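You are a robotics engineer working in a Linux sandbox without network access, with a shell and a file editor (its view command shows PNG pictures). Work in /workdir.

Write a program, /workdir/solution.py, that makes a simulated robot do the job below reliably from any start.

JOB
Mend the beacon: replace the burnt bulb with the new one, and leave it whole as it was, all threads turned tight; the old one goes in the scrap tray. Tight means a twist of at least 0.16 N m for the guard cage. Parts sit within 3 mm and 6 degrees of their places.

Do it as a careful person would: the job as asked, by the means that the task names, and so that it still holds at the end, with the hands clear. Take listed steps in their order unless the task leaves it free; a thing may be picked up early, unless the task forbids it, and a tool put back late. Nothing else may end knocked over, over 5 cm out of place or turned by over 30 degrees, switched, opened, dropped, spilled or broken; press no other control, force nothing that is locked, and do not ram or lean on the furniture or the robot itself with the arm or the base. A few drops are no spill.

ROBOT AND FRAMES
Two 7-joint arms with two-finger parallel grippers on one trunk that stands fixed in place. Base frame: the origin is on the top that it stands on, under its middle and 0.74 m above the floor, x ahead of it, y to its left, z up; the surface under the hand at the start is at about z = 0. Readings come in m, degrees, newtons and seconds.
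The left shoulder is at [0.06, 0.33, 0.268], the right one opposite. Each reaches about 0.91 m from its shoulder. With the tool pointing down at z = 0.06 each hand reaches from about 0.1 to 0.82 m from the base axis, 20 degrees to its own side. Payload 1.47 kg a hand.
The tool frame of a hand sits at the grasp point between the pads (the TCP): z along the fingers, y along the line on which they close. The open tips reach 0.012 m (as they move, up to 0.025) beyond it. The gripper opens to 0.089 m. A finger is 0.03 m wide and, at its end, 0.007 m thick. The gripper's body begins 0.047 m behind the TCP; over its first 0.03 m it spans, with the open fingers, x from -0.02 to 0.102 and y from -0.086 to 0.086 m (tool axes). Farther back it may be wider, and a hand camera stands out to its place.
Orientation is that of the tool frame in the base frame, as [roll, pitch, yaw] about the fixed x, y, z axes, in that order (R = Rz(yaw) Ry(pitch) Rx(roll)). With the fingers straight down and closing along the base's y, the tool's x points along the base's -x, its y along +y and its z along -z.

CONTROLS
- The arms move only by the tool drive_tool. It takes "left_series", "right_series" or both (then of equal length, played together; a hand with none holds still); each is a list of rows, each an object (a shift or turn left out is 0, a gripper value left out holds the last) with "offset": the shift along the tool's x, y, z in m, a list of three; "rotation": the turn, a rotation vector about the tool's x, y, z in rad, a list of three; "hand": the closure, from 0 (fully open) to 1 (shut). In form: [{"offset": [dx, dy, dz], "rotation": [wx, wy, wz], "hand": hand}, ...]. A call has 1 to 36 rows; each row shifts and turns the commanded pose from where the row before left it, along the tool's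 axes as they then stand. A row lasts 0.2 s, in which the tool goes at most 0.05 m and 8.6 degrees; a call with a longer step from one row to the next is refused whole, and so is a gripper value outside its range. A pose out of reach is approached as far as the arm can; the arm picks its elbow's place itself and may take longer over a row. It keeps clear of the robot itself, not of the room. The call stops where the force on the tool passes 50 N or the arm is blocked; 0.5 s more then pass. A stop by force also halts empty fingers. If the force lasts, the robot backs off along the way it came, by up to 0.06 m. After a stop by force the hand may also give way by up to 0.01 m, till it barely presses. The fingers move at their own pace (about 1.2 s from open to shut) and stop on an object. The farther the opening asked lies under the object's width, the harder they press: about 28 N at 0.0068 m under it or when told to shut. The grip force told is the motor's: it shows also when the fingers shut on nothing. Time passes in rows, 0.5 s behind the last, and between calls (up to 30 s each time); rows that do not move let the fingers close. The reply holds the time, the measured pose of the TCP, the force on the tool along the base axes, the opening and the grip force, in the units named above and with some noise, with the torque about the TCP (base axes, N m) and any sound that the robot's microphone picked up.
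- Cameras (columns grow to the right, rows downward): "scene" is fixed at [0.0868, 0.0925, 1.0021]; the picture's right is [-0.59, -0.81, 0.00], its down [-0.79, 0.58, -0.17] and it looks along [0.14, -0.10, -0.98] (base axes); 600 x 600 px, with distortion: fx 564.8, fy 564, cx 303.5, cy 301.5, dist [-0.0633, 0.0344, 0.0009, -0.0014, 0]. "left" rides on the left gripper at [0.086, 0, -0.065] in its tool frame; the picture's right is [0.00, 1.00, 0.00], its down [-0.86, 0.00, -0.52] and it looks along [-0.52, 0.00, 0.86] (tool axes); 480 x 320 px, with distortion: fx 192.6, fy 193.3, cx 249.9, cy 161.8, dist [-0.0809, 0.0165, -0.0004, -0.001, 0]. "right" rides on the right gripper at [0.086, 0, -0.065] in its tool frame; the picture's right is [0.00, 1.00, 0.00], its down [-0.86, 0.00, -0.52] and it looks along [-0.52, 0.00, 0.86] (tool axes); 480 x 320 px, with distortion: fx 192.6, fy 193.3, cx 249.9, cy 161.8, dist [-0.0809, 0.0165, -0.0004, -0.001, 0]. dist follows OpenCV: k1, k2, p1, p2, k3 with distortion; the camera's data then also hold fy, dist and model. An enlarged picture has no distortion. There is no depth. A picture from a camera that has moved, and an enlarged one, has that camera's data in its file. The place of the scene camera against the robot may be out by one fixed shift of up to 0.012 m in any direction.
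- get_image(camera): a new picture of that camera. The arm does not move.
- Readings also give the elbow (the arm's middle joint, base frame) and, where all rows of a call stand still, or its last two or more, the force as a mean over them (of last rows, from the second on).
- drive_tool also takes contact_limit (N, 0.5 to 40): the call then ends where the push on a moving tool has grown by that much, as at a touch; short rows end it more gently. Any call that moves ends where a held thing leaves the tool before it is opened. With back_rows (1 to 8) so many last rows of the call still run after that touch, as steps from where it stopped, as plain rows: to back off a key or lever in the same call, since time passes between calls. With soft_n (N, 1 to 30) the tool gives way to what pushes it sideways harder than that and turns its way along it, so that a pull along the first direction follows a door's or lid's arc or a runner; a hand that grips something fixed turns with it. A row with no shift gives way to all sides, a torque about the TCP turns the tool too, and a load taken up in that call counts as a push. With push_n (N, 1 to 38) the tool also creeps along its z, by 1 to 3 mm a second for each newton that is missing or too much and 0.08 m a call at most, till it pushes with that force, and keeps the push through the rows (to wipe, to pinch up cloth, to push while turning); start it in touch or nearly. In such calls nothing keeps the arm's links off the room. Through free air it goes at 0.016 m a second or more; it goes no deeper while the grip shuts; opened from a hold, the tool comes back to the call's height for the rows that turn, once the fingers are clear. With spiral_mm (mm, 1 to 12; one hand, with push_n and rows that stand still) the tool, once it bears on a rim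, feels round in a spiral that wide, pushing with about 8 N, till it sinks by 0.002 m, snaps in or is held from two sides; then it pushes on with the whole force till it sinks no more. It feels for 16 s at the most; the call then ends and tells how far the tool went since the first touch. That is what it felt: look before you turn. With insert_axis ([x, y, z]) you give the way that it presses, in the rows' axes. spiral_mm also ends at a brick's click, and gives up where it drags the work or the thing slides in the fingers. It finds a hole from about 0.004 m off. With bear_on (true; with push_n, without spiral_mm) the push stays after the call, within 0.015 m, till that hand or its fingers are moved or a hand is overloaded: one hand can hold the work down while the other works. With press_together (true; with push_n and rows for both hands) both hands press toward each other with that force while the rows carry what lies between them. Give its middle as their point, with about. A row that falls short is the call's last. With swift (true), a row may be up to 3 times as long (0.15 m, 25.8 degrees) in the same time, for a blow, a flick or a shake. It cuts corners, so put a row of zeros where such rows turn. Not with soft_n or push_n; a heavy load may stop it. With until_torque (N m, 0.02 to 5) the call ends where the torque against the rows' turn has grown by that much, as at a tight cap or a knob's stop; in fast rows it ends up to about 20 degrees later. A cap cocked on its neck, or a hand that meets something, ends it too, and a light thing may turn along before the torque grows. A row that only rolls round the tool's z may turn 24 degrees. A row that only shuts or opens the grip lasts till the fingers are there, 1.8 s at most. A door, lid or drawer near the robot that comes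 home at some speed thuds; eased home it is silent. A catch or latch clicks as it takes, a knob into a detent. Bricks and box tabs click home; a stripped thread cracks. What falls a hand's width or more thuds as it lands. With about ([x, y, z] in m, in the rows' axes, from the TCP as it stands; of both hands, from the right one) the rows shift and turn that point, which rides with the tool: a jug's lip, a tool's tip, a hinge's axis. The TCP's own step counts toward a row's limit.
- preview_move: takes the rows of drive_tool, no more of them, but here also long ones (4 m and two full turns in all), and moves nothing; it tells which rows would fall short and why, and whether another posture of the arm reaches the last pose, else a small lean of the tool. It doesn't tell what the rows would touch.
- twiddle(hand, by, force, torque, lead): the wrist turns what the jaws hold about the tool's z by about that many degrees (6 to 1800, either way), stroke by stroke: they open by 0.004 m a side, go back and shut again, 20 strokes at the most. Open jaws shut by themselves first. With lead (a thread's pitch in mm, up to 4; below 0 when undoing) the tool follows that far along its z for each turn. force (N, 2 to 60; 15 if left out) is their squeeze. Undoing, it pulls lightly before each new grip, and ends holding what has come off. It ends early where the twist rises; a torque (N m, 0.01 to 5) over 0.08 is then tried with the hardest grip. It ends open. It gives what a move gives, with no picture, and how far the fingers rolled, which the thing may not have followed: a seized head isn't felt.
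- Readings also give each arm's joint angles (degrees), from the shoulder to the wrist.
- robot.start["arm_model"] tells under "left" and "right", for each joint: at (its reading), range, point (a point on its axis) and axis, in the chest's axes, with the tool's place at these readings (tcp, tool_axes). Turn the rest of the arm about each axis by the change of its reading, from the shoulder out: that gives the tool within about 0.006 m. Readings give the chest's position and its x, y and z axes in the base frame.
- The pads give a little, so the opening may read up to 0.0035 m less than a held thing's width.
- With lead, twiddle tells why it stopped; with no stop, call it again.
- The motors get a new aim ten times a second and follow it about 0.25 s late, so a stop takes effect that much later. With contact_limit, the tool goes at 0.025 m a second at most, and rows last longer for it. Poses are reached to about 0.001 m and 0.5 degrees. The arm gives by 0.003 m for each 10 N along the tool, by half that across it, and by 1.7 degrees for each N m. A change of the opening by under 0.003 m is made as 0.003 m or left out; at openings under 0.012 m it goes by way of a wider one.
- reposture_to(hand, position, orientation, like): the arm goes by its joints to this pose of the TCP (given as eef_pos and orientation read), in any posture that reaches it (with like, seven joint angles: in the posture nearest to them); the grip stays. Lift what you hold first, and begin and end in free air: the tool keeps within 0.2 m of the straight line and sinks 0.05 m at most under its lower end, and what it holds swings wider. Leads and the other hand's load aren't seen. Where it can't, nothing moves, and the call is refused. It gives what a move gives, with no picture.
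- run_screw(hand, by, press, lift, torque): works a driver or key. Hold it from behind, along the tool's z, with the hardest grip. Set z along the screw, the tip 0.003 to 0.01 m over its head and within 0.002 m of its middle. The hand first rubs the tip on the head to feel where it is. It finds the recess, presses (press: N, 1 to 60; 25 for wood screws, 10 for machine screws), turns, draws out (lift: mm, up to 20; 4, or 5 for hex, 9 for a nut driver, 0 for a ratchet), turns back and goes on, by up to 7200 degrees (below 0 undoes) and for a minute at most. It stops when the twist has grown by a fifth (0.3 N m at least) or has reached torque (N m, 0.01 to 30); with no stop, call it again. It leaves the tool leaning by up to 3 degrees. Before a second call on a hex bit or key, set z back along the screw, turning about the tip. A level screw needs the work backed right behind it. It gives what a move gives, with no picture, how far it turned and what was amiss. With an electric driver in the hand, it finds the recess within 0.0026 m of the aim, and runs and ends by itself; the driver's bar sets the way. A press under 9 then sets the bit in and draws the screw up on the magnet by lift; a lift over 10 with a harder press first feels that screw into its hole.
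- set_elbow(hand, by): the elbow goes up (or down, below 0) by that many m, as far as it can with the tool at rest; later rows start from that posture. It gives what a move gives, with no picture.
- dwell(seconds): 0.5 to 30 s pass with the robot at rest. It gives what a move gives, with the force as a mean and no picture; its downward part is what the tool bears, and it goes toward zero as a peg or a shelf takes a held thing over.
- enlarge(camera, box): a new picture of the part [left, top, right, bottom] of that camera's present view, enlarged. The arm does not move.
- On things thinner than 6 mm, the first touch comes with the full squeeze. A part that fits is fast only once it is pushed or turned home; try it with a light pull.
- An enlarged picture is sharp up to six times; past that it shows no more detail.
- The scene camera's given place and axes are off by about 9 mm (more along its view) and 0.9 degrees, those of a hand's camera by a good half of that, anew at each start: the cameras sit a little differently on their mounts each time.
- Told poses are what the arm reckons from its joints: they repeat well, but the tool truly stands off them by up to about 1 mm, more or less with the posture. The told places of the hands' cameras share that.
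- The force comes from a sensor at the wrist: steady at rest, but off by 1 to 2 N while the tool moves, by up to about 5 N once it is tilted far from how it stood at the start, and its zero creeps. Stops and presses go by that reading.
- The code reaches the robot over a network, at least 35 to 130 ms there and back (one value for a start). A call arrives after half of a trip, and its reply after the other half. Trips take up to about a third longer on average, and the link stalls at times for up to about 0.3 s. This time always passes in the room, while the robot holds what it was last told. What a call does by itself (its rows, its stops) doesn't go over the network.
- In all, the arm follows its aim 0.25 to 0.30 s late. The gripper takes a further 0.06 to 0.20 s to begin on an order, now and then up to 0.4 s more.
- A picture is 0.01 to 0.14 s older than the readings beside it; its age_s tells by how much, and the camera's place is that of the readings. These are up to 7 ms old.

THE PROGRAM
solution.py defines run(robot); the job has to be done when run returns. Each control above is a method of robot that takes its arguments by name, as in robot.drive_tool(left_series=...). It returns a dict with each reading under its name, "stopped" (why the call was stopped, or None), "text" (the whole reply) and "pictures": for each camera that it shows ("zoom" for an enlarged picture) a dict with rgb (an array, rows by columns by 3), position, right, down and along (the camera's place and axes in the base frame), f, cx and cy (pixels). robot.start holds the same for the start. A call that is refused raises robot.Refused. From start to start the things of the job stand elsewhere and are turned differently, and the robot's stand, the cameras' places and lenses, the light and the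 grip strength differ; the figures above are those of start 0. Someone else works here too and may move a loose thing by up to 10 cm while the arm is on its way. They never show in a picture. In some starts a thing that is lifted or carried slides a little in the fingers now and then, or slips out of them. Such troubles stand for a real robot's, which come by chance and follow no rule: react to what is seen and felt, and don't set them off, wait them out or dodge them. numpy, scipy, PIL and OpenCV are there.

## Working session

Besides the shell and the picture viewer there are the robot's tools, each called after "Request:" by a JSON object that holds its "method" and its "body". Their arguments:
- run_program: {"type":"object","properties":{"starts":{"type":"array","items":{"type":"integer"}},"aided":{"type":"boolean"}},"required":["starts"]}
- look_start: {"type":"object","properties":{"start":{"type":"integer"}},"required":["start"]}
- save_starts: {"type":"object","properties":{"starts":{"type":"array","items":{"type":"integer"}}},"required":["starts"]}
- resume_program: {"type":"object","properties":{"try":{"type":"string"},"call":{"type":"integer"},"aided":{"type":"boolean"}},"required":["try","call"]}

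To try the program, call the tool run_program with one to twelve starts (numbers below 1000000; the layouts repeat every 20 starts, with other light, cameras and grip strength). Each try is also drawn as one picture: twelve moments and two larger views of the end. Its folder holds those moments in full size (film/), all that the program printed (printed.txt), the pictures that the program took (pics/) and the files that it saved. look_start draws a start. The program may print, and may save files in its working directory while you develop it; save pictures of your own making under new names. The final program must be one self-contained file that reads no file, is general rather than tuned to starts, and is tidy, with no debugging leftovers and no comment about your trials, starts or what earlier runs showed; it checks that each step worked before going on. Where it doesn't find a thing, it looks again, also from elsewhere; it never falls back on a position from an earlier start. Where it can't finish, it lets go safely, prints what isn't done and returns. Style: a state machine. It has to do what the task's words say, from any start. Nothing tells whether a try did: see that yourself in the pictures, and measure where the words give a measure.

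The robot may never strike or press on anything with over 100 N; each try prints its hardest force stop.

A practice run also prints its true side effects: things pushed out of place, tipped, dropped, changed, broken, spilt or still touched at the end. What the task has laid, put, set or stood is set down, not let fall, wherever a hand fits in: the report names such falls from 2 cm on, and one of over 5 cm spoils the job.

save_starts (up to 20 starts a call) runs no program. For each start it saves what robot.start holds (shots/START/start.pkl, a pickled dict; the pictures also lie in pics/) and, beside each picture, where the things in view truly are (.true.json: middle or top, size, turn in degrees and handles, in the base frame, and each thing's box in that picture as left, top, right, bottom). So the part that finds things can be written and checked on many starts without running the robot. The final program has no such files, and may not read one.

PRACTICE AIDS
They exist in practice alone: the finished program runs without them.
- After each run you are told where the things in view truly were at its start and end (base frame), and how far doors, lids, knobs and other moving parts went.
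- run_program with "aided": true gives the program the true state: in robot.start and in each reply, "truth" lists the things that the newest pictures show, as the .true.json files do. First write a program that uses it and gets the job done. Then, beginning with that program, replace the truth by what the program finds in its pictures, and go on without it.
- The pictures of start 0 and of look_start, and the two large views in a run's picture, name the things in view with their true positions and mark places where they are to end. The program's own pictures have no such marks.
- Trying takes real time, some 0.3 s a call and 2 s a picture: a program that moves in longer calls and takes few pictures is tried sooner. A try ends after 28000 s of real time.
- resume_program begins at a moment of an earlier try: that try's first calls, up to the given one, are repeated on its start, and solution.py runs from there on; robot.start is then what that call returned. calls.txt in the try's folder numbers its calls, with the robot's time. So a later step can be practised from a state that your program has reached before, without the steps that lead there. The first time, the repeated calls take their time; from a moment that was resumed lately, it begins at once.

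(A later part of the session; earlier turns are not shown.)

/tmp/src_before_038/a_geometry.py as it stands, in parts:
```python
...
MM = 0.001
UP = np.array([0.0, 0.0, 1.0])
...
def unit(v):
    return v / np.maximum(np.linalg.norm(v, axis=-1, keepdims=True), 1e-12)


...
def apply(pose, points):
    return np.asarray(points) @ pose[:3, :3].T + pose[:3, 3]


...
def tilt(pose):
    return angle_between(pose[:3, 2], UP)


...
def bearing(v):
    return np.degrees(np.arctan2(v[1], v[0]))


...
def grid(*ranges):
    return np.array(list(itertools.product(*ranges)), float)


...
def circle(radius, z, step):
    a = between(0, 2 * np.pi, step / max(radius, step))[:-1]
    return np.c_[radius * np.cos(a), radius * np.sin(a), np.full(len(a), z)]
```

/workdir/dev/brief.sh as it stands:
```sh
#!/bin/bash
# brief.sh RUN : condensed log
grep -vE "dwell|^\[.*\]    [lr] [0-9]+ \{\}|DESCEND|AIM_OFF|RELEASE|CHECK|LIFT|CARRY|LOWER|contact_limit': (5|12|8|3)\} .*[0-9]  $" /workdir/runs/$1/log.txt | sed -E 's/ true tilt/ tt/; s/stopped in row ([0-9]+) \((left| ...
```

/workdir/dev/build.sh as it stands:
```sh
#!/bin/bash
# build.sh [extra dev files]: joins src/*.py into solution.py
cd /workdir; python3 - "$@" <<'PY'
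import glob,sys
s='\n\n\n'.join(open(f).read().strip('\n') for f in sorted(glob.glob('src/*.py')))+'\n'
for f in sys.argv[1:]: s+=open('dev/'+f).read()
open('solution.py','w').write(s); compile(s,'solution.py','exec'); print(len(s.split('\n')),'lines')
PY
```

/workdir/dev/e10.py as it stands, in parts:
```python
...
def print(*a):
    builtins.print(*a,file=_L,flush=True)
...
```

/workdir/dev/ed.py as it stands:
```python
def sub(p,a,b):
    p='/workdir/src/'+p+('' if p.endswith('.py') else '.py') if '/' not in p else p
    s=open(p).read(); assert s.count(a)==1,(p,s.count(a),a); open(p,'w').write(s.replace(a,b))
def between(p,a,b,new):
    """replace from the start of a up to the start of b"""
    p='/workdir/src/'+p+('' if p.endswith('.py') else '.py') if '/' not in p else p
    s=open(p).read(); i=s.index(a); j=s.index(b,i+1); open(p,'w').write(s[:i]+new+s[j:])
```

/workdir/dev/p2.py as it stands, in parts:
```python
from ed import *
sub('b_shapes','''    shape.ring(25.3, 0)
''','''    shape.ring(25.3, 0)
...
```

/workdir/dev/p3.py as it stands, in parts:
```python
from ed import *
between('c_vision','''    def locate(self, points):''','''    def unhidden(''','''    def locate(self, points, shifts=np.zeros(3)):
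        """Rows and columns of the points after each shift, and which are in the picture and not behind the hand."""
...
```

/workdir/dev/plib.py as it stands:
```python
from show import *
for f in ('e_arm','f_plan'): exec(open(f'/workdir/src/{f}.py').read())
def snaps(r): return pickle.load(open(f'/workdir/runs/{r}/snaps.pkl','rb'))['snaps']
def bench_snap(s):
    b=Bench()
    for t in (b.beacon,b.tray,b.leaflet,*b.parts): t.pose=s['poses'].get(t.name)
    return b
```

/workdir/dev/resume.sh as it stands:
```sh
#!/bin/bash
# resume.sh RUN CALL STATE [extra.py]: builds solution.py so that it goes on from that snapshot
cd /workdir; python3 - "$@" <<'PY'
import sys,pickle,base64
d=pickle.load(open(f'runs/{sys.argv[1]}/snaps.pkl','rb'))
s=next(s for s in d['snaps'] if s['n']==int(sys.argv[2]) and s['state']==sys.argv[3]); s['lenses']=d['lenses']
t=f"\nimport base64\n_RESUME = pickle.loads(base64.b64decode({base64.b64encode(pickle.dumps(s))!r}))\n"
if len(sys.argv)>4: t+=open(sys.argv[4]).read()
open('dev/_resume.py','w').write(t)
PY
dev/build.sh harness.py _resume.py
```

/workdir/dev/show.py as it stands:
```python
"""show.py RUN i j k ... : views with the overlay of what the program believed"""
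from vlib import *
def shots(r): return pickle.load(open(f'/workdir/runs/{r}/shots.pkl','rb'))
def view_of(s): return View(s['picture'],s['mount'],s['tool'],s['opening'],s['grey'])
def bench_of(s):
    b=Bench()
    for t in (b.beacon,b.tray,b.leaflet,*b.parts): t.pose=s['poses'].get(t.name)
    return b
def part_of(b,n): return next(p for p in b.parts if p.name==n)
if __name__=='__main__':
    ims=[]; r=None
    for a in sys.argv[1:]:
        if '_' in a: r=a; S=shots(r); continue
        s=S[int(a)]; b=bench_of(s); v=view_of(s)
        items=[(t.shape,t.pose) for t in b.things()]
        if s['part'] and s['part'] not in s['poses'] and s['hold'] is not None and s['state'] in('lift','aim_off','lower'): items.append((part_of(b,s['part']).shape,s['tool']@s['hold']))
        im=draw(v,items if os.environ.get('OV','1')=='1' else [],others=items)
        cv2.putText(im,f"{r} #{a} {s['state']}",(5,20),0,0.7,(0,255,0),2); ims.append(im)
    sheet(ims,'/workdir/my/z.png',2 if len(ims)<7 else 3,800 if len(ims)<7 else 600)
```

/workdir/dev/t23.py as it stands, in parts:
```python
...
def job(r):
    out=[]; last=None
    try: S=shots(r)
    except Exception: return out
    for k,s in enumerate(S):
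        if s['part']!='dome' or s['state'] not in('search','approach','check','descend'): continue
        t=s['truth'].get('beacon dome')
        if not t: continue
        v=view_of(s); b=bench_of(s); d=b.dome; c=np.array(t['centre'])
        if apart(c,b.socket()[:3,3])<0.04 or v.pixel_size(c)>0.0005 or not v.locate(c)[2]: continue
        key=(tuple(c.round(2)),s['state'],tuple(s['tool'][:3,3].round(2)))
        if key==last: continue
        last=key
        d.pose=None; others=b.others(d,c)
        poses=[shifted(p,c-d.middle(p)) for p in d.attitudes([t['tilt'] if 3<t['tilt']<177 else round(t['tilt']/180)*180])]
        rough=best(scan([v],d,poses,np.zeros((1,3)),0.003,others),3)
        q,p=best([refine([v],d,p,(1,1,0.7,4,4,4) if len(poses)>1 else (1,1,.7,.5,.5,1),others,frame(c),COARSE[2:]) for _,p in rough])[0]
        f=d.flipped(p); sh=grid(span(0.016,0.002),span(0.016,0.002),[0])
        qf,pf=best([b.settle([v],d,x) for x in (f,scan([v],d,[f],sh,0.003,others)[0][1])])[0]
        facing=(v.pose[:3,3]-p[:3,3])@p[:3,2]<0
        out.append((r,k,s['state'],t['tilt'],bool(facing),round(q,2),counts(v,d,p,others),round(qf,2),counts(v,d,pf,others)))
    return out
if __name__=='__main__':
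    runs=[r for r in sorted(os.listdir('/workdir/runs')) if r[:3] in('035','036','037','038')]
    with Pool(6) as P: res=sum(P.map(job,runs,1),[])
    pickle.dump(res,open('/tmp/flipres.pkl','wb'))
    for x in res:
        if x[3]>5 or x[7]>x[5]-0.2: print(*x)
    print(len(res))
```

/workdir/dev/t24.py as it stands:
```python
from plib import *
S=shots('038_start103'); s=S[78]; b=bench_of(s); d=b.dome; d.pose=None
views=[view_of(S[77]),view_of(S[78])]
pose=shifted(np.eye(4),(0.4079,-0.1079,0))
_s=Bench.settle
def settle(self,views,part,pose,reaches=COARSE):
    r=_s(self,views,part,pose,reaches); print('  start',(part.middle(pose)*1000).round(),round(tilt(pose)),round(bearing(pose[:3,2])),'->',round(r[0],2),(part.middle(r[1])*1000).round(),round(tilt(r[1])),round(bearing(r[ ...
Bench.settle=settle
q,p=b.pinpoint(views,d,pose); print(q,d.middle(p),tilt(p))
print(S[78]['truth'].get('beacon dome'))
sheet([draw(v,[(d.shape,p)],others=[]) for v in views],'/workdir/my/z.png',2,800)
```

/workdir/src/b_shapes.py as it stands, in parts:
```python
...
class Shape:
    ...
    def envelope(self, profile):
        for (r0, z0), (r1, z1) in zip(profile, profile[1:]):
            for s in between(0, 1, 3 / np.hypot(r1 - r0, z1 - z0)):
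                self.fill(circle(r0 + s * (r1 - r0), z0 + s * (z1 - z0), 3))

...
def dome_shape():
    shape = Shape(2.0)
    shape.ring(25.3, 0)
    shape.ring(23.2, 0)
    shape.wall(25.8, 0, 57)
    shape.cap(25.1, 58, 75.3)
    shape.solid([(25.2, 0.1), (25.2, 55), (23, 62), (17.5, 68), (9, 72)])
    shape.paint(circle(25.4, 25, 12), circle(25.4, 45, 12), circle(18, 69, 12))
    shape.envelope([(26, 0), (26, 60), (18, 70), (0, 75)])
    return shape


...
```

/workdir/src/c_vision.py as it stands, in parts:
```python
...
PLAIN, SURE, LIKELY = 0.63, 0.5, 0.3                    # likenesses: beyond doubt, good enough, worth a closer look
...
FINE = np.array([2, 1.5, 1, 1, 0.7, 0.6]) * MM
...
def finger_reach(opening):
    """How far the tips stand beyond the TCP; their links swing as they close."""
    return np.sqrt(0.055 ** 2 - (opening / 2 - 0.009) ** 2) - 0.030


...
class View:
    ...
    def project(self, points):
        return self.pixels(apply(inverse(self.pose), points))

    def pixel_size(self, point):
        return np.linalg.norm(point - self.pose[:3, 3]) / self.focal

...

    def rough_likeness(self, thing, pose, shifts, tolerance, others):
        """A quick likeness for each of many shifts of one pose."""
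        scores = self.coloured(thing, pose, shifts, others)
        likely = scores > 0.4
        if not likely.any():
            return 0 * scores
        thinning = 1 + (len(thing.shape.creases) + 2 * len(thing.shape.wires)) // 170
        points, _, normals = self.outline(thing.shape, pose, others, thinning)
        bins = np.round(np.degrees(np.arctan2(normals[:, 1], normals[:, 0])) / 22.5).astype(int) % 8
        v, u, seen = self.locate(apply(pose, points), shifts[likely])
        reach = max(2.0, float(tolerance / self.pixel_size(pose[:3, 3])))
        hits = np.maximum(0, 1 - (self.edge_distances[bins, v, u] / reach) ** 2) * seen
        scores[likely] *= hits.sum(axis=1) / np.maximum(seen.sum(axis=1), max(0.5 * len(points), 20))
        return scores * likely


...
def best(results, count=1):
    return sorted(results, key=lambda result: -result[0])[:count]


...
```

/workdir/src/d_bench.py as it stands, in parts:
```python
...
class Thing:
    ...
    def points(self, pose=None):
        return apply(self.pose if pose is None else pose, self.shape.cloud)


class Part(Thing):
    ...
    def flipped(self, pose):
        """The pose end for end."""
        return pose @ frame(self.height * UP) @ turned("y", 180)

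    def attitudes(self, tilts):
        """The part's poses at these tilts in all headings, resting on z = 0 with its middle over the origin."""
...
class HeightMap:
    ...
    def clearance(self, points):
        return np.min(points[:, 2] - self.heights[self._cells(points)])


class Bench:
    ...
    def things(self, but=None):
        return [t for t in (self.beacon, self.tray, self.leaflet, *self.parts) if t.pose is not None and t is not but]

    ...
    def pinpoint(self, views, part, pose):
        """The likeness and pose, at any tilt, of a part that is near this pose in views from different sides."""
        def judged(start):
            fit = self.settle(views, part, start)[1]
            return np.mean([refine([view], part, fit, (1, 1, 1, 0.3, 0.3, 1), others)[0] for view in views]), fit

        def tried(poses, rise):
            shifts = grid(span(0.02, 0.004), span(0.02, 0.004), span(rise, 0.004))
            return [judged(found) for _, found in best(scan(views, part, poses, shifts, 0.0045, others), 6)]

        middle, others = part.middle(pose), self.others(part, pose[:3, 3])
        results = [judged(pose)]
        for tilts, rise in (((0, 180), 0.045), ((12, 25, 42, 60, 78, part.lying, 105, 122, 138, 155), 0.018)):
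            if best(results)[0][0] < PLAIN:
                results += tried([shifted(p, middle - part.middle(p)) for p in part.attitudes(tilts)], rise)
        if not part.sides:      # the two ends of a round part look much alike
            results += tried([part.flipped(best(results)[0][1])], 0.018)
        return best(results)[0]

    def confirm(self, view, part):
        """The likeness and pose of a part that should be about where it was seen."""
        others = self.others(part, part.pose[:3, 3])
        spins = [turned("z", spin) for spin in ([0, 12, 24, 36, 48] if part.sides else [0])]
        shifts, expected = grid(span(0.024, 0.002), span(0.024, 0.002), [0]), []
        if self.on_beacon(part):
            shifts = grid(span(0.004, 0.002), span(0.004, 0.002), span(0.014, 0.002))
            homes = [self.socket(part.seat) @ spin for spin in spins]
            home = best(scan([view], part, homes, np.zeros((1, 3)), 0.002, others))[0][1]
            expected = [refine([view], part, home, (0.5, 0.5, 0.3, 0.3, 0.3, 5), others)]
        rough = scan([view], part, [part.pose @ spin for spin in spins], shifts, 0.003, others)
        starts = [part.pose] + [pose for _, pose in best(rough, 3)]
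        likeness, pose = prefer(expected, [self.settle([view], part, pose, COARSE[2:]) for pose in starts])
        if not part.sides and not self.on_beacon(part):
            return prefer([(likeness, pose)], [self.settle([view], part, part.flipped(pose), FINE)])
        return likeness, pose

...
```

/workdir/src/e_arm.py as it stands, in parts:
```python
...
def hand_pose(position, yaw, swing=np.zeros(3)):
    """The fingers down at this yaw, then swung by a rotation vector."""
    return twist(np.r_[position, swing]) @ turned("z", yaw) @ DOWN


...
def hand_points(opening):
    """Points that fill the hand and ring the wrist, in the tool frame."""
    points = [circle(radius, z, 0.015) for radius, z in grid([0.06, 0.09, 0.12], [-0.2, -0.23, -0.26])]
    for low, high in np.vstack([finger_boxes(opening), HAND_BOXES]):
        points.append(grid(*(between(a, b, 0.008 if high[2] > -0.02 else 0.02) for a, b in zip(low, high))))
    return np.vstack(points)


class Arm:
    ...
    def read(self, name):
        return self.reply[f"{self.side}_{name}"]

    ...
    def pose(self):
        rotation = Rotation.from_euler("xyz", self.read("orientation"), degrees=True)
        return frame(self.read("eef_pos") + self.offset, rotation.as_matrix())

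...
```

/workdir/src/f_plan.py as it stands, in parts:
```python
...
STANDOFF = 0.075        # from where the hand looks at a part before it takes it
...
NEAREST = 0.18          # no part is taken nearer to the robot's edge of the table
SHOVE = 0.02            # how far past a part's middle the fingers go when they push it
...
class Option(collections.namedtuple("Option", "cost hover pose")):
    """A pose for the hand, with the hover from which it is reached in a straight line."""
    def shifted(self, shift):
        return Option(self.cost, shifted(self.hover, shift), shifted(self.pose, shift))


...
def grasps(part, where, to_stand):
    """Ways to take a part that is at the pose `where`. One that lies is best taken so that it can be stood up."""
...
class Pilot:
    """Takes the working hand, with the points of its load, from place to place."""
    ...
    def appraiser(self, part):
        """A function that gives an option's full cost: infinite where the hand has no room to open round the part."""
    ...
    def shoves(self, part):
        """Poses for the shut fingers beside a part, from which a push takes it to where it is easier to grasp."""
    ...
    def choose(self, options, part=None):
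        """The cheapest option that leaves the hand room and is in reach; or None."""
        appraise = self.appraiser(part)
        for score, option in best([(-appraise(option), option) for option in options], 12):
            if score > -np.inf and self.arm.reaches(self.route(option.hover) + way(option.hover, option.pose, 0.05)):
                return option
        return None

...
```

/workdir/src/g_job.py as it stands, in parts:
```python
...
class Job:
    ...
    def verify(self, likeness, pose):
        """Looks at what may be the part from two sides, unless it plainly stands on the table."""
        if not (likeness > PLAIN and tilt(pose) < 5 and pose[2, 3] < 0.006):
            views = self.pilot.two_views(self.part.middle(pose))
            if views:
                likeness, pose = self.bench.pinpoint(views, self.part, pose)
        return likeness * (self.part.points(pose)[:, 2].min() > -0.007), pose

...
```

```bash
cd /workdir/dev; cat ed.py; python3 - <<'EOF'
from ed import *
sub('b_shapes','shape.envelope([(26, 0), (26, 60), (18, 70), (0, 75)])','shape.envelope([(26, 0), (26, 60), (18, 70), (0, 74)])')
sub('c_vision','''    def rough_likeness(''','''    def spill(self, thing, pose):
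        """The share of the ground just outside a convex thing's outline that has its colour."""
        hull = cv2.convexHull(np.float32(self.project(thing.points(pose))))[:, 0]
        outside = hull + unit(hull - hull.mean(axis=0)) * 2 * MM / self.pixel_size(pose[:3, 3])
        u, v = np.clip(outside, 0, self.size - 1).round().astype(int).T
        return self.colours[thing.colour][v, u].mean()

    def rough_likeness(''')
EOF
sed -i 's/round(q,2),counts(v,d,p,others),round(qf,2),counts(v,d,pf,others)/round(q,2),round(v.spill(d,p),2),round(qf,2),round(v.spill(d,pf),2)/; s/if x\[3\]>5 or x\[7\]>x\[5\]-0.2: print/if (x[7]>x[5]-0.2 or x[6]>0.1) and not (x[0] in ("037_start103","038_start114") and x[1]>75): print/' t23.py; OMP_NUM_THREADS=1 timeout 550 python3 t23.py
```

```text
def sub(p,a,b):
    p='/workdir/src/'+p+('' if p.endswith('.py') else '.py') if '/' not in p else p
    s=open(p).read(); assert s.count(a)==1,(p,s.count(a),a); open(p,'w').write(s.replace(a,b))
def between(p,a,b,new):
    """replace from the start of a up to the start of b"""
    p='/workdir/src/'+p+('' if p.endswith('.py') else '.py') if '/' not in p else p
    s=open(p).read(); i=s.index(a); j=s.index(b,i+1); open(p,'w').write(s[:i]+new+s[j:])
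```

```bash
cd /workdir/dev; cat > t23b.py <<'EOF'
import re
s=open('t23.py').read()
s=s.replace("if __name__=='__main__':\n","if __name__=='__main__':\n    import cv2; cv2.setNumThreads(1)\n").replace('Pool(6)','Pool(2)')
open('t23.py','w').write(s)
EOF
python3 t23b.py; tail -12 t23.py; (OMP_NUM_THREADS=1 timeout 560 python3 t23.py; echo rc $?)
```

```text
        qf,pf=best([b.settle([v],d,x) for x in (f,scan([v],d,[f],sh,0.003,others)[0][1])])[0]
        facing=(v.pose[:3,3]-p[:3,3])@p[:3,2]<0
        out.append((r,k,s['state'],t['tilt'],bool(facing),round(q,2),round(v.spill(d,p),2),round(qf,2),round(v.spill(d,pf),2)))
    return out
if __name__=='__main__':
    import cv2; cv2.setNumThreads(1)
    runs=[r for r in sorted(os.listdir('/workdir/runs')) if r[:3] in('035','036','037','038')]
    with Pool(2) as P: res=sum(P.map(job,runs,1),[])
    pickle.dump(res,open('/tmp/flipres.pkl','wb'))
    for x in res:
        if (x[7]>x[5]-0.2 or x[6]>0.1) and not (x[0] in ("037_start103","038_start114") and x[1]>75): print(*x)
    print(len(res))
036_start58 19 approach 90 False 0.82 0.0 0.64 0.0
036_start58 20 descend 90 False 0.77 0.0 0.63 0.0
036_start58 25 descend 0 False 0.86 0.17 0.41 0.46
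037_start103 23 search 134 True 0.6 0.0 0.44 0.08
037_start103 25 search 134 True 0.73 0.0 0.59 0.22
037_start103 29 search 134 True 0.64 0.0 0.63 0.31
037_start103 35 search 134 True 0.74 0.0 0.65 0.25
037_start103 60 search 134 True 0.74 0.0 0.71 0.16
037_start103 61 search 134 True 0.74 0.0 0.56 0.16
037_start103 64 approach 134 False 0.74 0.15 0.37 0.25
037_start103 66 search 134 True 0.78 0.0 0.71 0.15
037_start103 71 search 134 True 0.72 0.0 0.71 0.14
037_start103 74 approach 134 True 0.69 0.0 0.51 0.0
037_start104 18 search 151 True 0.71 0.0 0.62 0.19
037_start104 59 approach 90 False 0.89 0.0 0.7 0.0
037_start104 60 descend 90 False 0.76 0.0 0.69 0.0
037_start105 61 search 90 False 0.46 0.0 0.33 0.29
037_start105 78 search 90 True 0.58 0.0 0.38 0.0
037_start106 69 search 90 True 0.69 0.11 0.5 0.12
037_start106 72 search 90 True 0.72 0.24 0.34 0.49
037_start106 78 search 90 True 0.72 0.28 0.37 0.53
037_start106 104 search 90 False 0.49 0.0 0.37 0.27
037_start108 76 approach 90 False 0.75 0.15 0.56 0.14
037_start108 78 search 90 False 0.48 0.0 0.3 0.18
037_start108 82 approach 90 False 0.84 0.0 0.73 0.0
037_start108 83 descend 90 False 0.75 0.0 0.71 0.0
038_start103 24 search 180 True 0.77 0.0 0.64 0.17
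038_start103 56 search 151 True 0.78 0.0 0.69 0.2
038_start103 61 search 151 True 0.77 0.0 0.66 0.06
038_start103 64 search 151 True 0.79 0.0 0.72 0.09
038_start103 67 search 151 True 0.79 0.0 0.7 0.11
038_start103 70 search 151 True 0.8 0.0 0.69 0.11
038_start103 73 search 151 True 0.72 0.0 0.72 0.12
038_start103 76 search 151 True 0.8 0.0 0.67 0.09
038_start103 106 check 180 True 0.67 0.0 0.55 0.66
038_start104 70 descend 90 False 0.61 0.0 0.47 0.06
038_start104 73 check 0 False 0.7 0.0 0.58 0.27
038_start104 86 approach 90 False 0.66 0.0 0.49 0.0
038_start104 91 approach 90 False 0.79 0.0 0.73 0.0
038_start104 92 descend 90 False 0.72 0.0 0.67 0.0
038_start104 97 descend 0 False 0.86 0.11 0.3 0.37
038_start105 60 approach 90 False 0.76 0.0 0.65 0.0
038_start113 89 search 90 False 0.42 0.0 0.35 0.22
038_start113 92 descend 90 False 0.87 0.0 0.67 0.0
038_start113 96 approach 90 False 0.82 0.0 0.71 0.0
038_start113 100 check 0 False 0.83 0.16 0.37 0.0
038_start114 57 search 180 True 0.74 0.0 0.69 0.27
038_start114 60 approach 180 True 0.61 0.0 0.54 0.6
038_start114 61 approach 180 True 0.51 0.0 0.62 0.64
038_start114 73 search 151 True 0.76 0.0 0.72 0.24
038_start114 74 approach 151 True 0.7 0.0 0.58 0.2
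038_start116 23 search 90 False 0.42 0.0 0.31 0.1
038_start116 28 search 90 False 0.45 0.0 0.32 0.33
038_start116 58 approach 90 False 0.47 0.0 0.31 0.21
038_start116 97 descend 90 False 0.85 0.0 0.67 0.0
038_start117 36 search 90 False 0.42 0.0 0.28 0.23
038_start117 57 approach 90 False 0.84 0.0 0.65 0.0
273
rc 0
```

```bash
cd /workdir/dev; python3 - <<'EOF'
from ed import *
sub('d_bench','''        middle, others = part.middle(pose), self.others(part, pose[:3, 3])
''','''        def merit(result):      # the two ends of a round part look much alike, but its colour stops at its outline
            return result[0] - (0 if part.sides else np.mean([view.spill(part, result[1]) for view in views]))

        middle, others = part.middle(pose), self.others(part, pose[:3, 3])
''')
sub('d_bench','''            if best(results)[0][0] < PLAIN:
                results += tried([shifted(p, middle - part.middle(p)) for p in part.attitudes(tilts)], rise)
        if not part.sides:      # the two ends of a round part look much alike
            results += tried([part.flipped(best(results)[0][1])], 0.018)
        return best(results)[0]
''','''            if max(map(merit, results)) < PLAIN:
                results += tried([shifted(p, middle - part.middle(p)) for p in part.attitudes(tilts)], rise)
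        if not part.sides:
            results += tried([part.flipped(max(results, key=merit)[1])], 0.018)
        return max(results, key=merit)
''')
sub('d_bench','''[self.settle([view], part, part.flipped(pose), FINE)])''','''[self.settle([view], part, part.flipped(pose))])''')
sub('g_job','''        """Looks at what may be the part from two sides, unless it plainly stands on the table."""
        if not (likeness > PLAIN and tilt(pose) < 5 and pose[2, 3] < 0.006):''','''        """Looks at what may be the part from two sides, unless it is not round and plainly stands on the table."""
        if not (self.part.sides and likeness > PLAIN and tilt(pose) < 5 and pose[2, 3] < 0.006):''')
EOF
python3 t24.py; OV=1 python3 show.py 038_start102 39 40 42 44
```

```text
  start [ 408. -108.   37.] 0 0 -> 0.33 [ 408. -109.   42.] 4 81
  start [ 396. -100.   17.] 180 0 -> 0.19 [ 396. -104.   15.] 179 -97
  start [ 396. -104.   29.] 0 0 -> 0.31 [ 396. -106.   31.] 3 -43
  start [ 396. -100.   33.] 155 135 -> 0.44 [396. -99.  33.] 153 134
  start [ 400. -104.   45.] 25 -45 -> 0.64 [ 402. -104.   47.] 28 -38
  start [392. -96.  21.] 155 120 -> 0.46 [394. -97.  24.] 157 123
  start [ 404. -104.   45.] 25 -30 -> 0.58 [ 403. -103.   45.] 25 -37
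  start [392. -96.  21.] 155 105 -> 0.38 [392. -96.  20.] 157 110
  start [ 392. -100.   41.] 138 150 -> 0.61 [ 397. -100.   38.] 149 144
  start [ 401. -104.   46.] 31 -36 -> 0.56 [ 402. -104.   45.] 29 -39
0.6888550135501355 [ 0.4  -0.1   0.04] 148.63473690260813
{'name': 'beacon dome', 'centre': [0.398, -0.102, 0.037], 'size': [0.051, 0.051, 0.074], 'yaw': -137.0, 'tilt': 151, 'foot_top_z': [-0.01, 0.085]}
```

View /workdir/my/z.png

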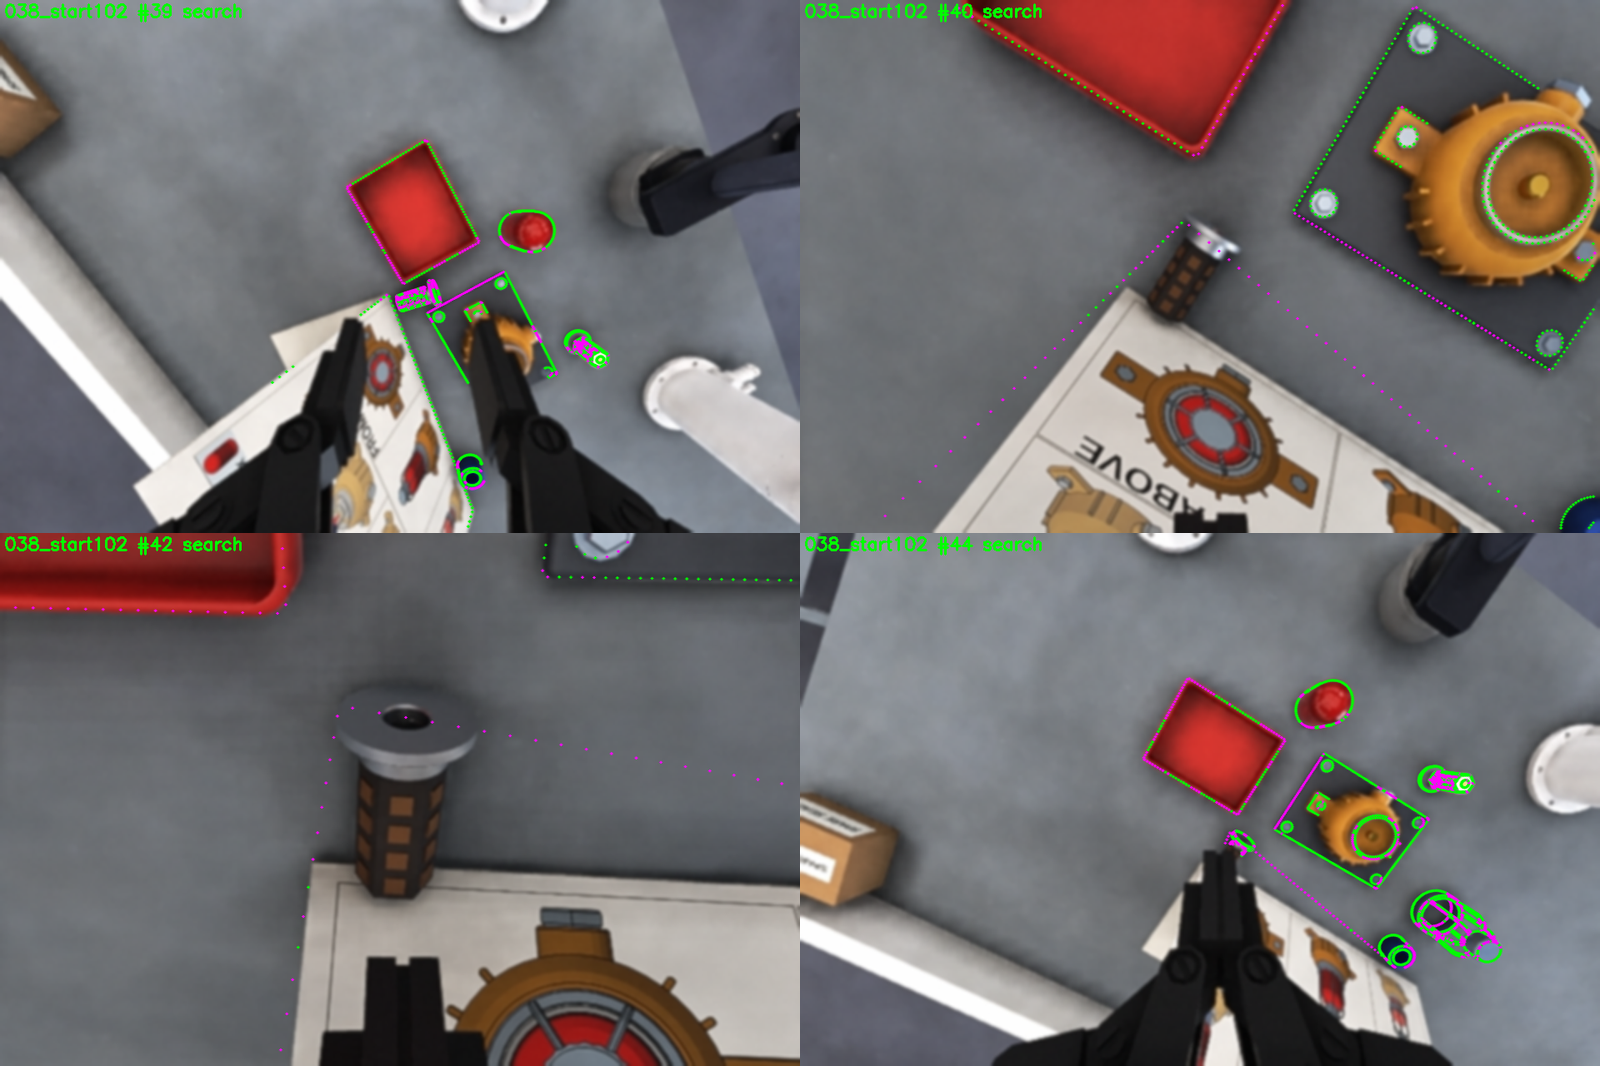

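```bash
cd /workdir/dev; python3 - <<'EOF'
from ed import *
between('f_plan','    def shoves(self, part):','    def choose(self','''    def shoves(self, part):
        """Poses for the shut fingers beside a part, from which a push takes it to where it is easier to grasp."""
        bench, middle, points, options = self.bench, part.middle(), part.points()[::5], []
        clouds = [thing.points() for thing in bench.things(but=part)]
        beacon, *loose = [cKDTree(cloud[cloud[:, 2] > 0.005, :2]) for cloud in clouds]
        heights, appraise, holds = bench.heights(0.004, but=part), self.appraiser(part), grasps(part, part.pose, True)
        for ahead in circle(1, 0, np.radians(15)):
            shift = ahead * (SHOVE + 0.01 - ((points - middle) @ ahead).min())
            room = np.array([[tree.query((points + s * shift)[:, :2])[0].min() for s in (0.3, 0.6, 1)]
                             for tree in [beacon] + loose])
            if (middle + shift)[0] < min(NEAREST, middle[0]) or room[1:].min() < 0.004:
                continue
            cost = min([1000] + [appraise(hold.shifted(shift)) for hold in holds])
            cost -= 20000 * np.minimum(room.min(axis=0), 0.03).mean()
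            for back, share, turn in grid(between(0.025, 0.085, 0.01), (0.7, 1.35), range(0, 360, 90)):
                pose = hand_pose(middle * (1, 1, share) - back * ahead + finger_reach(0) * UP, bearing(ahead) + turn)
                hand = apply(pose, hand_points(0.0))
                if all(heights.clearance(hand + s * ahead) > 0.002 for s in between(0, back + SHOVE, 0.02)):
                    options.append(Option(cost + 1000 * back, shifted(pose, STANDOFF * UP), pose))
        return options

''')
EOF
cat > t25.py <<'EOF'
from plib import *
class A:
    opening=0.0; shoulder=np.array([0.06,0.33,0.268])
    def turn_to(s,p): return 0,0
for r in sorted(os.listdir('/workdir/runs')):
    if r[:3] not in ('037','038'): continue
    n=0; last=None
    for s in snaps(r):
        if s['state']!='shove': continue
        b=bench_snap(s); part=part_of(b,s['part'])
        if last is not None and np.allclose(last,part.pose): continue
        last=part.pose; n+=1
        if n>3: break
        a=A(); a.shoulder=s['arms'][s['side']]['arm']['shoulder']
        o=sorted(Pilot(a,b).shoves(part),key=lambda o:o.cost)
        dirs=sorted({int(round(bearing(part.middle()-x.pose[:3,3]))) for x in o})
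        print(r,s['n'],part.name,(part.middle()*1000).round(),round(tilt(part.pose)),len(o),dirs, o and (round(o[0].cost),round(bearing(part.middle()-o[0].pose[:3,3]))))
EOF
python3 t25.py
```

```text
037_start100 166 burnt bulb [283. -71.  15.] 98 196 [0, 15, 30, 150, 165, 180] (552, 180)
037_start100 298 new bulb [177. 197.  29.] 0 728 [-90, -75, -60, -45, -30, -15, 0, 15, 30, 45, 60, 75, 90] (-562, -90)
037_start100 321 new bulb [177. 198.  29.] 0 728 [-90, -75, -60, -45, -30, -15, 0, 15, 30, 45, 60, 75, 90] (-560, -90)
037_start101 299 holding collar [539. 400.  13.] 0 1320 [-165, -150, -135, -120, -105, -90, -75, -60, -45, -30, -15, 0, 15, 30, 45, 60, 75, 90, 105, 120, 135, 150, 165, 180] (-11, -120)
037_start102 187 burnt bulb [366. -43.  15.] 99 0 [] []
037_start102 209 burnt bulb [399. -68.  15.] 99 0 [] []
037_start102 230 burnt bulb [410. -92.  15.] 99 0 [] []
037_start104 273 dome [181.  59.  37.] 0 728 [-90, -75, -60, -45, -30, -15, 0, 15, 30, 45, 60, 75, 90] (-575, 60)
037_start105 272 dome [50. 83. 25.] 88 672 [-75, -60, -45, -30, -15, 0, 15, 30, 45, 60, 75, 90] (-487, 0)
037_start105 323 dome [ 18. 107.  24.] 89 672 [-75, -60, -45, -30, -15, 0, 15, 30, 45, 60, 75, 90] (-461, 0)
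037_start105 352 dome [-15. 132.  25.] 90 672 [-75, -60, -45, -30, -15, 0, 15, 30, 45, 60, 75, 90] (-401, 45)
037_start106 285 dome [ 393. -215.   25.] 88 272 [-75, -60, -45, -30, -15, 0, 15, 30, 45, 60, 75] (-409, 0)
037_start106 302 dome [ 402. -222.   25.] 88 442 [-90, -75, -60, -45, -30, -15, 0, 15, 30, 45, 60, 75, 90] (-464, -15)
037_start106 321 dome [ 410. -231.   24.] 88 488 [-90, -75, -60, -45, -30, -15, 0, 15, 30, 45, 60, 75, 90] (-487, -30)
037_start108 156 new bulb [291. 123.  29.] 0 55 [0, 150, 165] (-226, 0)
037_start108 170 new bulb [289. 131.  29.] 0 222 [-15, 0, 15, 135, 150, 165, 180] (-479, 135)
037_start110 233 holding collar [222. -27.  13.] 180 968 [-135, -120, -105, -90, -75, -60, -45, -30, -15, 0, 15, 30, 45, 60, 75, 90, 105, 120, 135] (129, 120)
037_start110 259 holding collar [191.  -9.  14.] 179 728 [-90, -75, -60, -45, -30, -15, 0, 15, 30, 45, 60, 75, 90] (129, 90)
038_start100 169 burnt bulb [289. -82.  16.] 99 116 [0, 15, 165, 180] (577, 165)
038_start100 200 burnt bulb [313. -87.  16.] 98 0 [] []
038_start100 224 burnt bulb [379. -87.  16.] 99 352 [-30, -15, 0, 90, 105, 120, 135, 150, 165] (-114, 0)
038_start102 170 burnt bulb [354. -25.  15.] 98 5 [135, 150, 165, 180] (882, 180)
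038_start102 193 burnt bulb [415. -31.  16.] 98 0 [] []
038_start112 289 guard cage [414. 423.  48.] 180 82 [-165, -150, -135, -120, -105, 105, 120, 135, 150, 165, 180] (481, 180)
038_start117 257 guard cage [474.  52.  30.] 96 113 [-165, -150, -135, -120, -105, -90, 105, 120, 135, 150, 165, 180] (200, -135)
038_start117 280 guard cage [473.  53.  30.] 95 127 [-165, -150, -135, -120, -105, -90, 105, 120, 135, 150, 165, 180] (175, -120)
038_start117 300 guard cage [453.  83.  29.] 95 419 [-165, -150, -135, -120, -105, -90, -75, 90, 105, 120, 135, 150, 165, 180] (67, 165)
```

```bash
cd /workdir/dev; python3 - <<'EOF'
from ed import *
sub('f_plan','''        bench, middle, points, options = self.bench, part.middle(), part.points()[::5], []
''','''        bench, middle, options = self.bench, part.middle(), []
        extent = part.points()[::5] - middle
''')
sub('f_plan','''            shift = ahead * (SHOVE + 0.01 - ((points - middle) @ ahead).min())
            room = np.array([[tree.query((points + s * shift)[:, :2])[0].min() for s in (0.3, 0.6, 1)]
                             for tree in [beacon] + loose])
            if (middle + shift)[0] < min(NEAREST, middle[0]) or room[1:].min() < 0.004:
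''','''            shift = ahead * (SHOVE + 0.01 - (extent @ ahead).min())
            track = [(middle + s * shift + 0.75 * extent)[:, :2] for s in (0.3, 0.6, 1)]    # it may graze things
            room = np.array([[tree.query(points)[0].min() for points in track] for tree in [beacon] + loose])
            if (middle + shift)[0] < min(NEAREST, middle[0]) or room[1:].min() < 0.003:
''')
sub('f_plan','np.minimum(room.min(axis=0), 0.03).mean()','np.minimum(room.min(axis=0), 0.035).mean()')
EOF
python3 t25.py | grep -E "burnt|117"; ./brief.sh 038_start100 160 | awk '/DROP/{f=1} f' | sed -n 1,60p
```

```text
037_start100 166 burnt bulb [283. -71.  15.] 98 236 [-165, 0, 15, 30, 150, 165, 180] (451, 180)
037_start102 187 burnt bulb [366. -43.  15.] 99 0 [] []
037_start102 209 burnt bulb [399. -68.  15.] 99 0 [] []
037_start102 230 burnt bulb [410. -92.  15.] 99 0 [] []
038_start100 169 burnt bulb [289. -82.  16.] 99 116 [0, 15, 165, 180] (483, 165)
038_start100 200 burnt bulb [313. -87.  16.] 98 28 [0, 180] (863, 0)
038_start100 224 burnt bulb [379. -87.  16.] 99 434 [-60, -45, -30, -15, 0, 90, 105, 120, 135, 150, 165, 180] (-250, 0)
038_start102 170 burnt bulb [354. -25.  15.] 98 7 [-165, 135, 150, 165, 180] (766, 180)
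038_start102 193 burnt bulb [415. -31.  16.] 98 0 [] []
038_start117 257 guard cage [474.  52.  30.] 96 141 [-165, -150, -135, -120, -105, -90, 90, 105, 120, 135, 150, 165, 180] (-20, -135)
038_start117 280 guard cage [473.  53.  30.] 95 169 [-165, -150, -135, -120, -105, -90, 90, 105, 120, 135, 150, 165, 180] (-17, -135)
038_start117 300 guard cage [453.  83.  29.] 95 468 [-165, -150, -135, -120, -105, -90, -75, 75, 90, 105, 120, 135, 150, 165, 180] (-91, 165)
[142  265.4] DROP burnt bulb (320.4 -71.5 154.4) tilt 42.4 yaw -90 ERR (30.4 -121.5 37.4) tt 0 yaw -90.0
[146  270.1] UPSET burnt bulb TRAY left elbow (74.8 281.0 561.0) the part has left the fingers
[146  270.1] RECOVER burnt bulb TRAY left elbow (74.8 281.0 561.0)
[148  273.4] SEARCH burnt bulb TRAY left elbow (49.0 302.9 564.0)
[153  283.3]   candidates #30 3.5s burnt bulb [0] 0.38 (296.0 -80.7 29.0) tilt 1.6 yaw 32 ERR (8.0 0.3 14.0) tt 99 yaw -87.0 | 0.38 (274.6 -80.5 29.1) tilt 0.7 
[154  283.3]   confirm #31 0.4s burnt bulb 0.33 (297.0 -80.6 29.0) tilt 2.1 yaw 27 ERR (9.0 0.4 14.0) tt 99 yaw -87.0
[155  283.3]   confirm #32 0.4s burnt bulb 0.33 (274.8 -80.0 29.1) tilt 1.0 yaw 26 ERR (-13.2 1.0 14.1) tt 99 yaw -87.0
[156  283.3]   confirm #33 0.7s burnt bulb 0.31 (346.4 -35.1 29.0) tilt 3.6 yaw 93 ERR (58.4 45.9 14.0) tt 99 yaw -87.0
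[156  283.3]   candidates #33 8.9s burnt bulb [97, 180] 0.35 (287.8 -37.7 16.0) tilt 96.9 yaw -79 ERR (-0.2 43.3 1.0) tt 99 yaw -87.0 | 0.30 (286.2 -74.9 15.9) 
[157  283.3]   confirm #34 0.6s burnt bulb 0.38 (288.4 -58.3 15.9) tilt 96.8 yaw -79 ERR (0.4 22.7 0.9) tt 99 yaw -87.0
[158  283.3]   confirm #35 0.5s burnt bulb 0.38 (282.4 -81.5 15.9) tilt 96.9 yaw 177 ERR (-5.6 -0.5 0.9) tt 99 yaw -87.0
[159  283.3]   confirm #36 0.7s burnt bulb 0.66 (289.3 -81.8 16.0) tilt 97.2 yaw -2 ERR (1.3 -0.8 1.0) tt 99 yaw -87.0
[165  308.8]   pinpoint #38 26.9s burnt bulb 0.59 (289.0 -81.7 16.2) tilt 98.7 yaw -1 ERR (1.0 -0.7 1.2) tt 99 yaw -87.0
[168  339.9]   find_flat #39 0.7s scrap tray 0.83 (300.2 -182.0 0.0) tilt 0.0 yaw 90 ERR (0.2 -2.0) tt 0 yaw -90.0
[168  339.9] APPROACH burnt bulb TRAY left elbow (167.0 230.1 526.9)
[169  339.9] MAKE_ROOM burnt bulb TRAY left elbow (167.0 230.1 526.9)
[169  339.9] SHOVE burnt bulb TRAY left elbow (167.0 230.1 526.9)
[173  353.1]    l 15 {'cl': 4} p=(216.5 -63.0 45.8) F=[0.1, -0.6, 0.6] Tz=0.0 w=0.0 j7=-120.3 e=0.55  
[174  357.6]    l 32 {'cl': 6} p=(267.0 -77.0 46.4) F=[0.1, -0.4, 0.3] Tz=-0.01 w=0.0 j7=-124.1 e=0.54 STOP20  
[175  360.0] SEARCH burnt bulb TRAY left elbow (109.1 262.9 554.0)
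[179  363.4]   confirm #41 0.6s burnt bulb 0.32 (332.7 -87.2 16.2) tilt 98.9 yaw 3 ERR (20.7 -1.2 1.2) tt 99 yaw -85.0
[179  363.4]   candidates #41 1.5s burnt bulb [0] 0.34 (424.7 -2.8 29.0) tilt 2.9 yaw -6 ERR (112.7 83.2 14.0) tt 99 yaw -85.0 | 0.33 (304.4 -88.7 29.1) tilt 0.
[180  363.4]   confirm #42 0.8s burnt bulb 0.54 (425.2 1.1 29.0) tilt 1.7 yaw -23
[181  363.4]   confirm #43 0.6s burnt bulb 0.32 (306.8 -87.7 29.1) tilt 1.6 yaw 61 ERR (-5.2 -1.7 14.1) tt 99 yaw -85.0
[182  363.4]   confirm #44 0.3s burnt bulb 0.20 (365.6 -200.0 29.0) tilt 0.6 yaw 58 ERR (53.6 -114.0 14.0) tt 99 yaw -85.0
[188  376.4]   pinpoint #46 16.6s burnt bulb 0.14 (437.1 -14.6 19.8) tilt 77.6 yaw -138 ERR (125.1 71.4 4.8) tt 99 yaw -85.0
[194  400.7]   pinpoint #48 25.3s burnt bulb 0.50 (312.9 -87.4 15.6) tilt 98.1 yaw -4 ERR (0.9 -1.4 0.6) tt 99 yaw -85.0
[198  430.6]   find_flat #49 0.6s scrap tray 0.82 (300.3 -182.0 0.0) tilt 0.0 yaw 90 ERR (0.3 -2.0) tt 0 yaw -90.0
[198  430.6] APPROACH burnt bulb TRAY left elbow (175.0 233.0 525.1)
[200  433.0] MAKE_ROOM burnt bulb TRAY left elbow (175.0 233.0 525.1)
[200  433.0] SHOVE burnt bulb TRAY left elbow (175.0 233.0 525.1)
[204  444.1]    l 15 {'cl': 4} p=(256.5 -87.4 45.5) F=[0.1, -0.6, 0.3] Tz=0.01 w=0.0 j7=-106.6 e=0.53  
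[207  452.0]    l 26 {'cl': 6} p=(332.6 -87.1 45.0) F=[-0.1, -0.4, -0.1] Tz=0.0 w=0.0 j7=-113.8 e=0.52  
[208  454.4] SEARCH burnt bulb TRAY left elbow (148.1 245.9 540.0)
[212  457.6]   confirm #51 0.4s burnt bulb 0.63 (378.8 -87.0 15.5) tilt 95.5 yaw -0 ERR (0.8 -1.0 0.5) tt 99 yaw -85.0
[218  466.2]   pinpoint #53 18.7s burnt bulb 0.59 (378.8 -87.3 16.1) tilt 98.6 yaw -1 ERR (0.8 -1.3 1.1) tt 99 yaw -85.0
[222  490.7]   find_flat #54 0.6s scrap tray 0.93 (300.2 -181.7 0.0) tilt 0.0 yaw 90 ERR (0.2 -1.7) tt 0 yaw -90.0
[222  490.7] APPROACH burnt bulb TRAY left elbow (170.9 236.0 528.1)
[224  493.0] MAKE_ROOM burnt bulb TRAY left elbow (170.9 236.0 528.1)
[224  493.0] SHOVE burnt bulb TRAY left elbow (170.9 236.0 528.1)
[228  503.8]    l 15 {'cl': 4} p=(316.1 -69.1 46.6) F=[0.3, -0.1, 0.0] Tz=0.0 w=0.0 j7=-42.5 e=0.53  
[230  508.6]    l 29 {'cl': 6} p=(358.9 -79.9 47.9) F=[-0.7, -0.1, 2.6] Tz=0.01 w=0.0 j7=-45.1 e=0.52 STOP16  
[233  513.1] SEARCH burnt bulb TRAY left elbow (148.1 239.9 538.1)
[237  516.2]   confirm #56 0.3s burnt bulb 0.18 (414.5 -82.2 16.1) tilt 98.6 yaw -67 ERR (32.5 5.8 1.1) tt 99 yaw -85.0
[237  516.2]   candidates #56 0.9s burnt bulb [0] 0.32 (411.3 -96.8 29.0) tilt 1.6 yaw 28 ERR (29.3 -8.8 14.0) tt 99 yaw -85.0 | 0.31 (371.3 -90.6 29.1) tilt 1.
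[238  516.2]   confirm #57 0.3s burnt bulb 0.29 (400.4 -90.3 29.0) tilt 1.5 yaw 26 ERR (18.4 -2.3 14.0) tt 99 yaw -85.0
[239  516.2]   confirm #58 0.3s burnt bulb 0.36 (371.3 -90.2 29.2) tilt 1.0 yaw 32 ERR (-10.7 -2.2 14.2) tt 99 yaw -85.0
[240  516.2]   confirm #59 0.3s burnt bulb 0.17 (366.7 -211.4 29.0) tilt 1.0 yaw 31
[240  516.2]   candidates #59 4.4s burnt bulb [97, 180] 0.50 (443.5 4.0 15.9) tilt 97.6 yaw -34 | 0.42 (383.8 -89.0 16.1) tilt 97.9 yaw -1 | 0.25 (364.7 -131.8 
[241  516.2]   confirm #60 0.3s burnt bulb 0.31 (444.0 3.8 15.9) tilt 97.7 yaw -44
[242  516.2]   confirm #61 0.3s burnt bulb 0.61 (383.9 -88.8 16.2) tilt 98.2 yaw 1 ERR (1.9 -0.8 1.2) tt 99 yaw -85.0
[243  516.2]   confirm #62 0.4s burnt bulb 0.25 (366.8 -127.2 15.9) tilt 96.6 yaw 5 ERR (-15.2 -39.2 0.9) tt 99 yaw -85.0
[249  533.4]   pinpoint #64 13.7s burnt bulb 0.58 (383.3 -89.4 16.1) tilt 98.7 yaw -2 ERR (1.3 -1.4 1.1) tt 99 yaw -85.0
[255  554.1]   pinpoint #66 6.3s burnt bulb 0.30 (439.2 4.8 14.0) tilt 101.8 yaw 111
[259  565.3]   find_flat #67 0.4s scrap tray 0.96 (300.4 -181.7 0.0) tilt 0.0 yaw 90 ERR (0.4 -1.7) tt 0 yaw -90.0
[259  565.3] APPROACH burnt bulb TRAY left elbow (168.0 232.0 527.3)
[261  567.5] MAKE_ROOM burnt bulb TRAY left elbow (168.0 232.0 527.3)
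[261  567.5] SHOVE burnt bulb TRAY left elbow (168.0 232.0 527.3)
[265  578.3]    l 16 {'cl': 4} p=(310.1 -70.3 45.8) F=[0.0, -0.1, 0.2] Tz=0.01 w=0.0 j7=-41.7 e=0.53  
[266  582.9]    l 32 {'cl': 6} p=(364.1 -84.2 47.3) F=[0.8, 0.2, 2.4] Tz=0.02 w=0.0 j7=-45.4 e=0.51 STOP20  
```

```bash
cd /workdir; cat > dev/more.py <<'EOF'
MAX_MOVES = 32
EOF
dev/resume.sh 038_start102 170 shove dev/more.py; ls runs/038_start102; grep -c . runs/038_start102/calls.txt; sed -n '168,172p' runs/038_start102/calls.txt | cut -c1-150
```

```text
1836 lines
calls.txt
film
film.png
log.txt
pics
printed.txt
shots.pkl
snaps.pkl
solution.py
272
168 322.4 s drive_tool
169 322.5 s enlarge
170 323.7 s preview_move
171 325.3 s drive_tool
172 328.2 s preview_move
```

Request:
{"method": "resume_program", "body": {"try": "038_start102", "call": 170, "aided": true}}

```text
start 102: the program ran to its end; ended at 458 s after 79 calls; force stops 0; side effects: bn burnt was dropped, not set down; picture: runs/039_start102/film.png
truly, at the start (base frame, m): bulb middle [0.175, 0.163, 0.029], turned 152.0 degrees; beacon dome middle [0.29, 0.1, 0.095], turned -90.0 degrees; guard cage middle [0.29, 0.1, 0.106], turned -90.0 degrees; scrap tray top [0.3, -0.13, 0.004], turned -90.0 degrees; leaflet middle [0.521, 0.143, 0.133], turned -100.0 degrees; scrap tray middle [0.3, -0.13, 0.015], turned -90.0 degrees
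truly, at the end (base frame, m): bulb middle [0.175, 0.163, 0.029], turned 152.0 degrees; holding collar middle [0.426, 0.282, 0.013], turned 36.0 degrees; beacon dome middle [0.18, -0.04, 0.037], turned -160.0 degrees; guard cage middle [0.34, 0.3, 0.048], turned -51.0 degrees; burnt bulb middle [0.355, -0.025, 0.015], turned -9.0 degrees; scrap tray top [0.299, -0.132, 0.004], turned -91.0 degrees; box of beacon domes middle [0.68, 0.7, 0.05], turned -87.0 degrees; box of spare seals middle [0.695, -0.535, 0.03], turned -86.0 degrees
Stopped, as neither hand can reach the burnt bulb. Not done: scrap the burnt bulb, fit the new bulb, fit the holding collar, fit the dome, fit the guard cage, tighten the cage.
```

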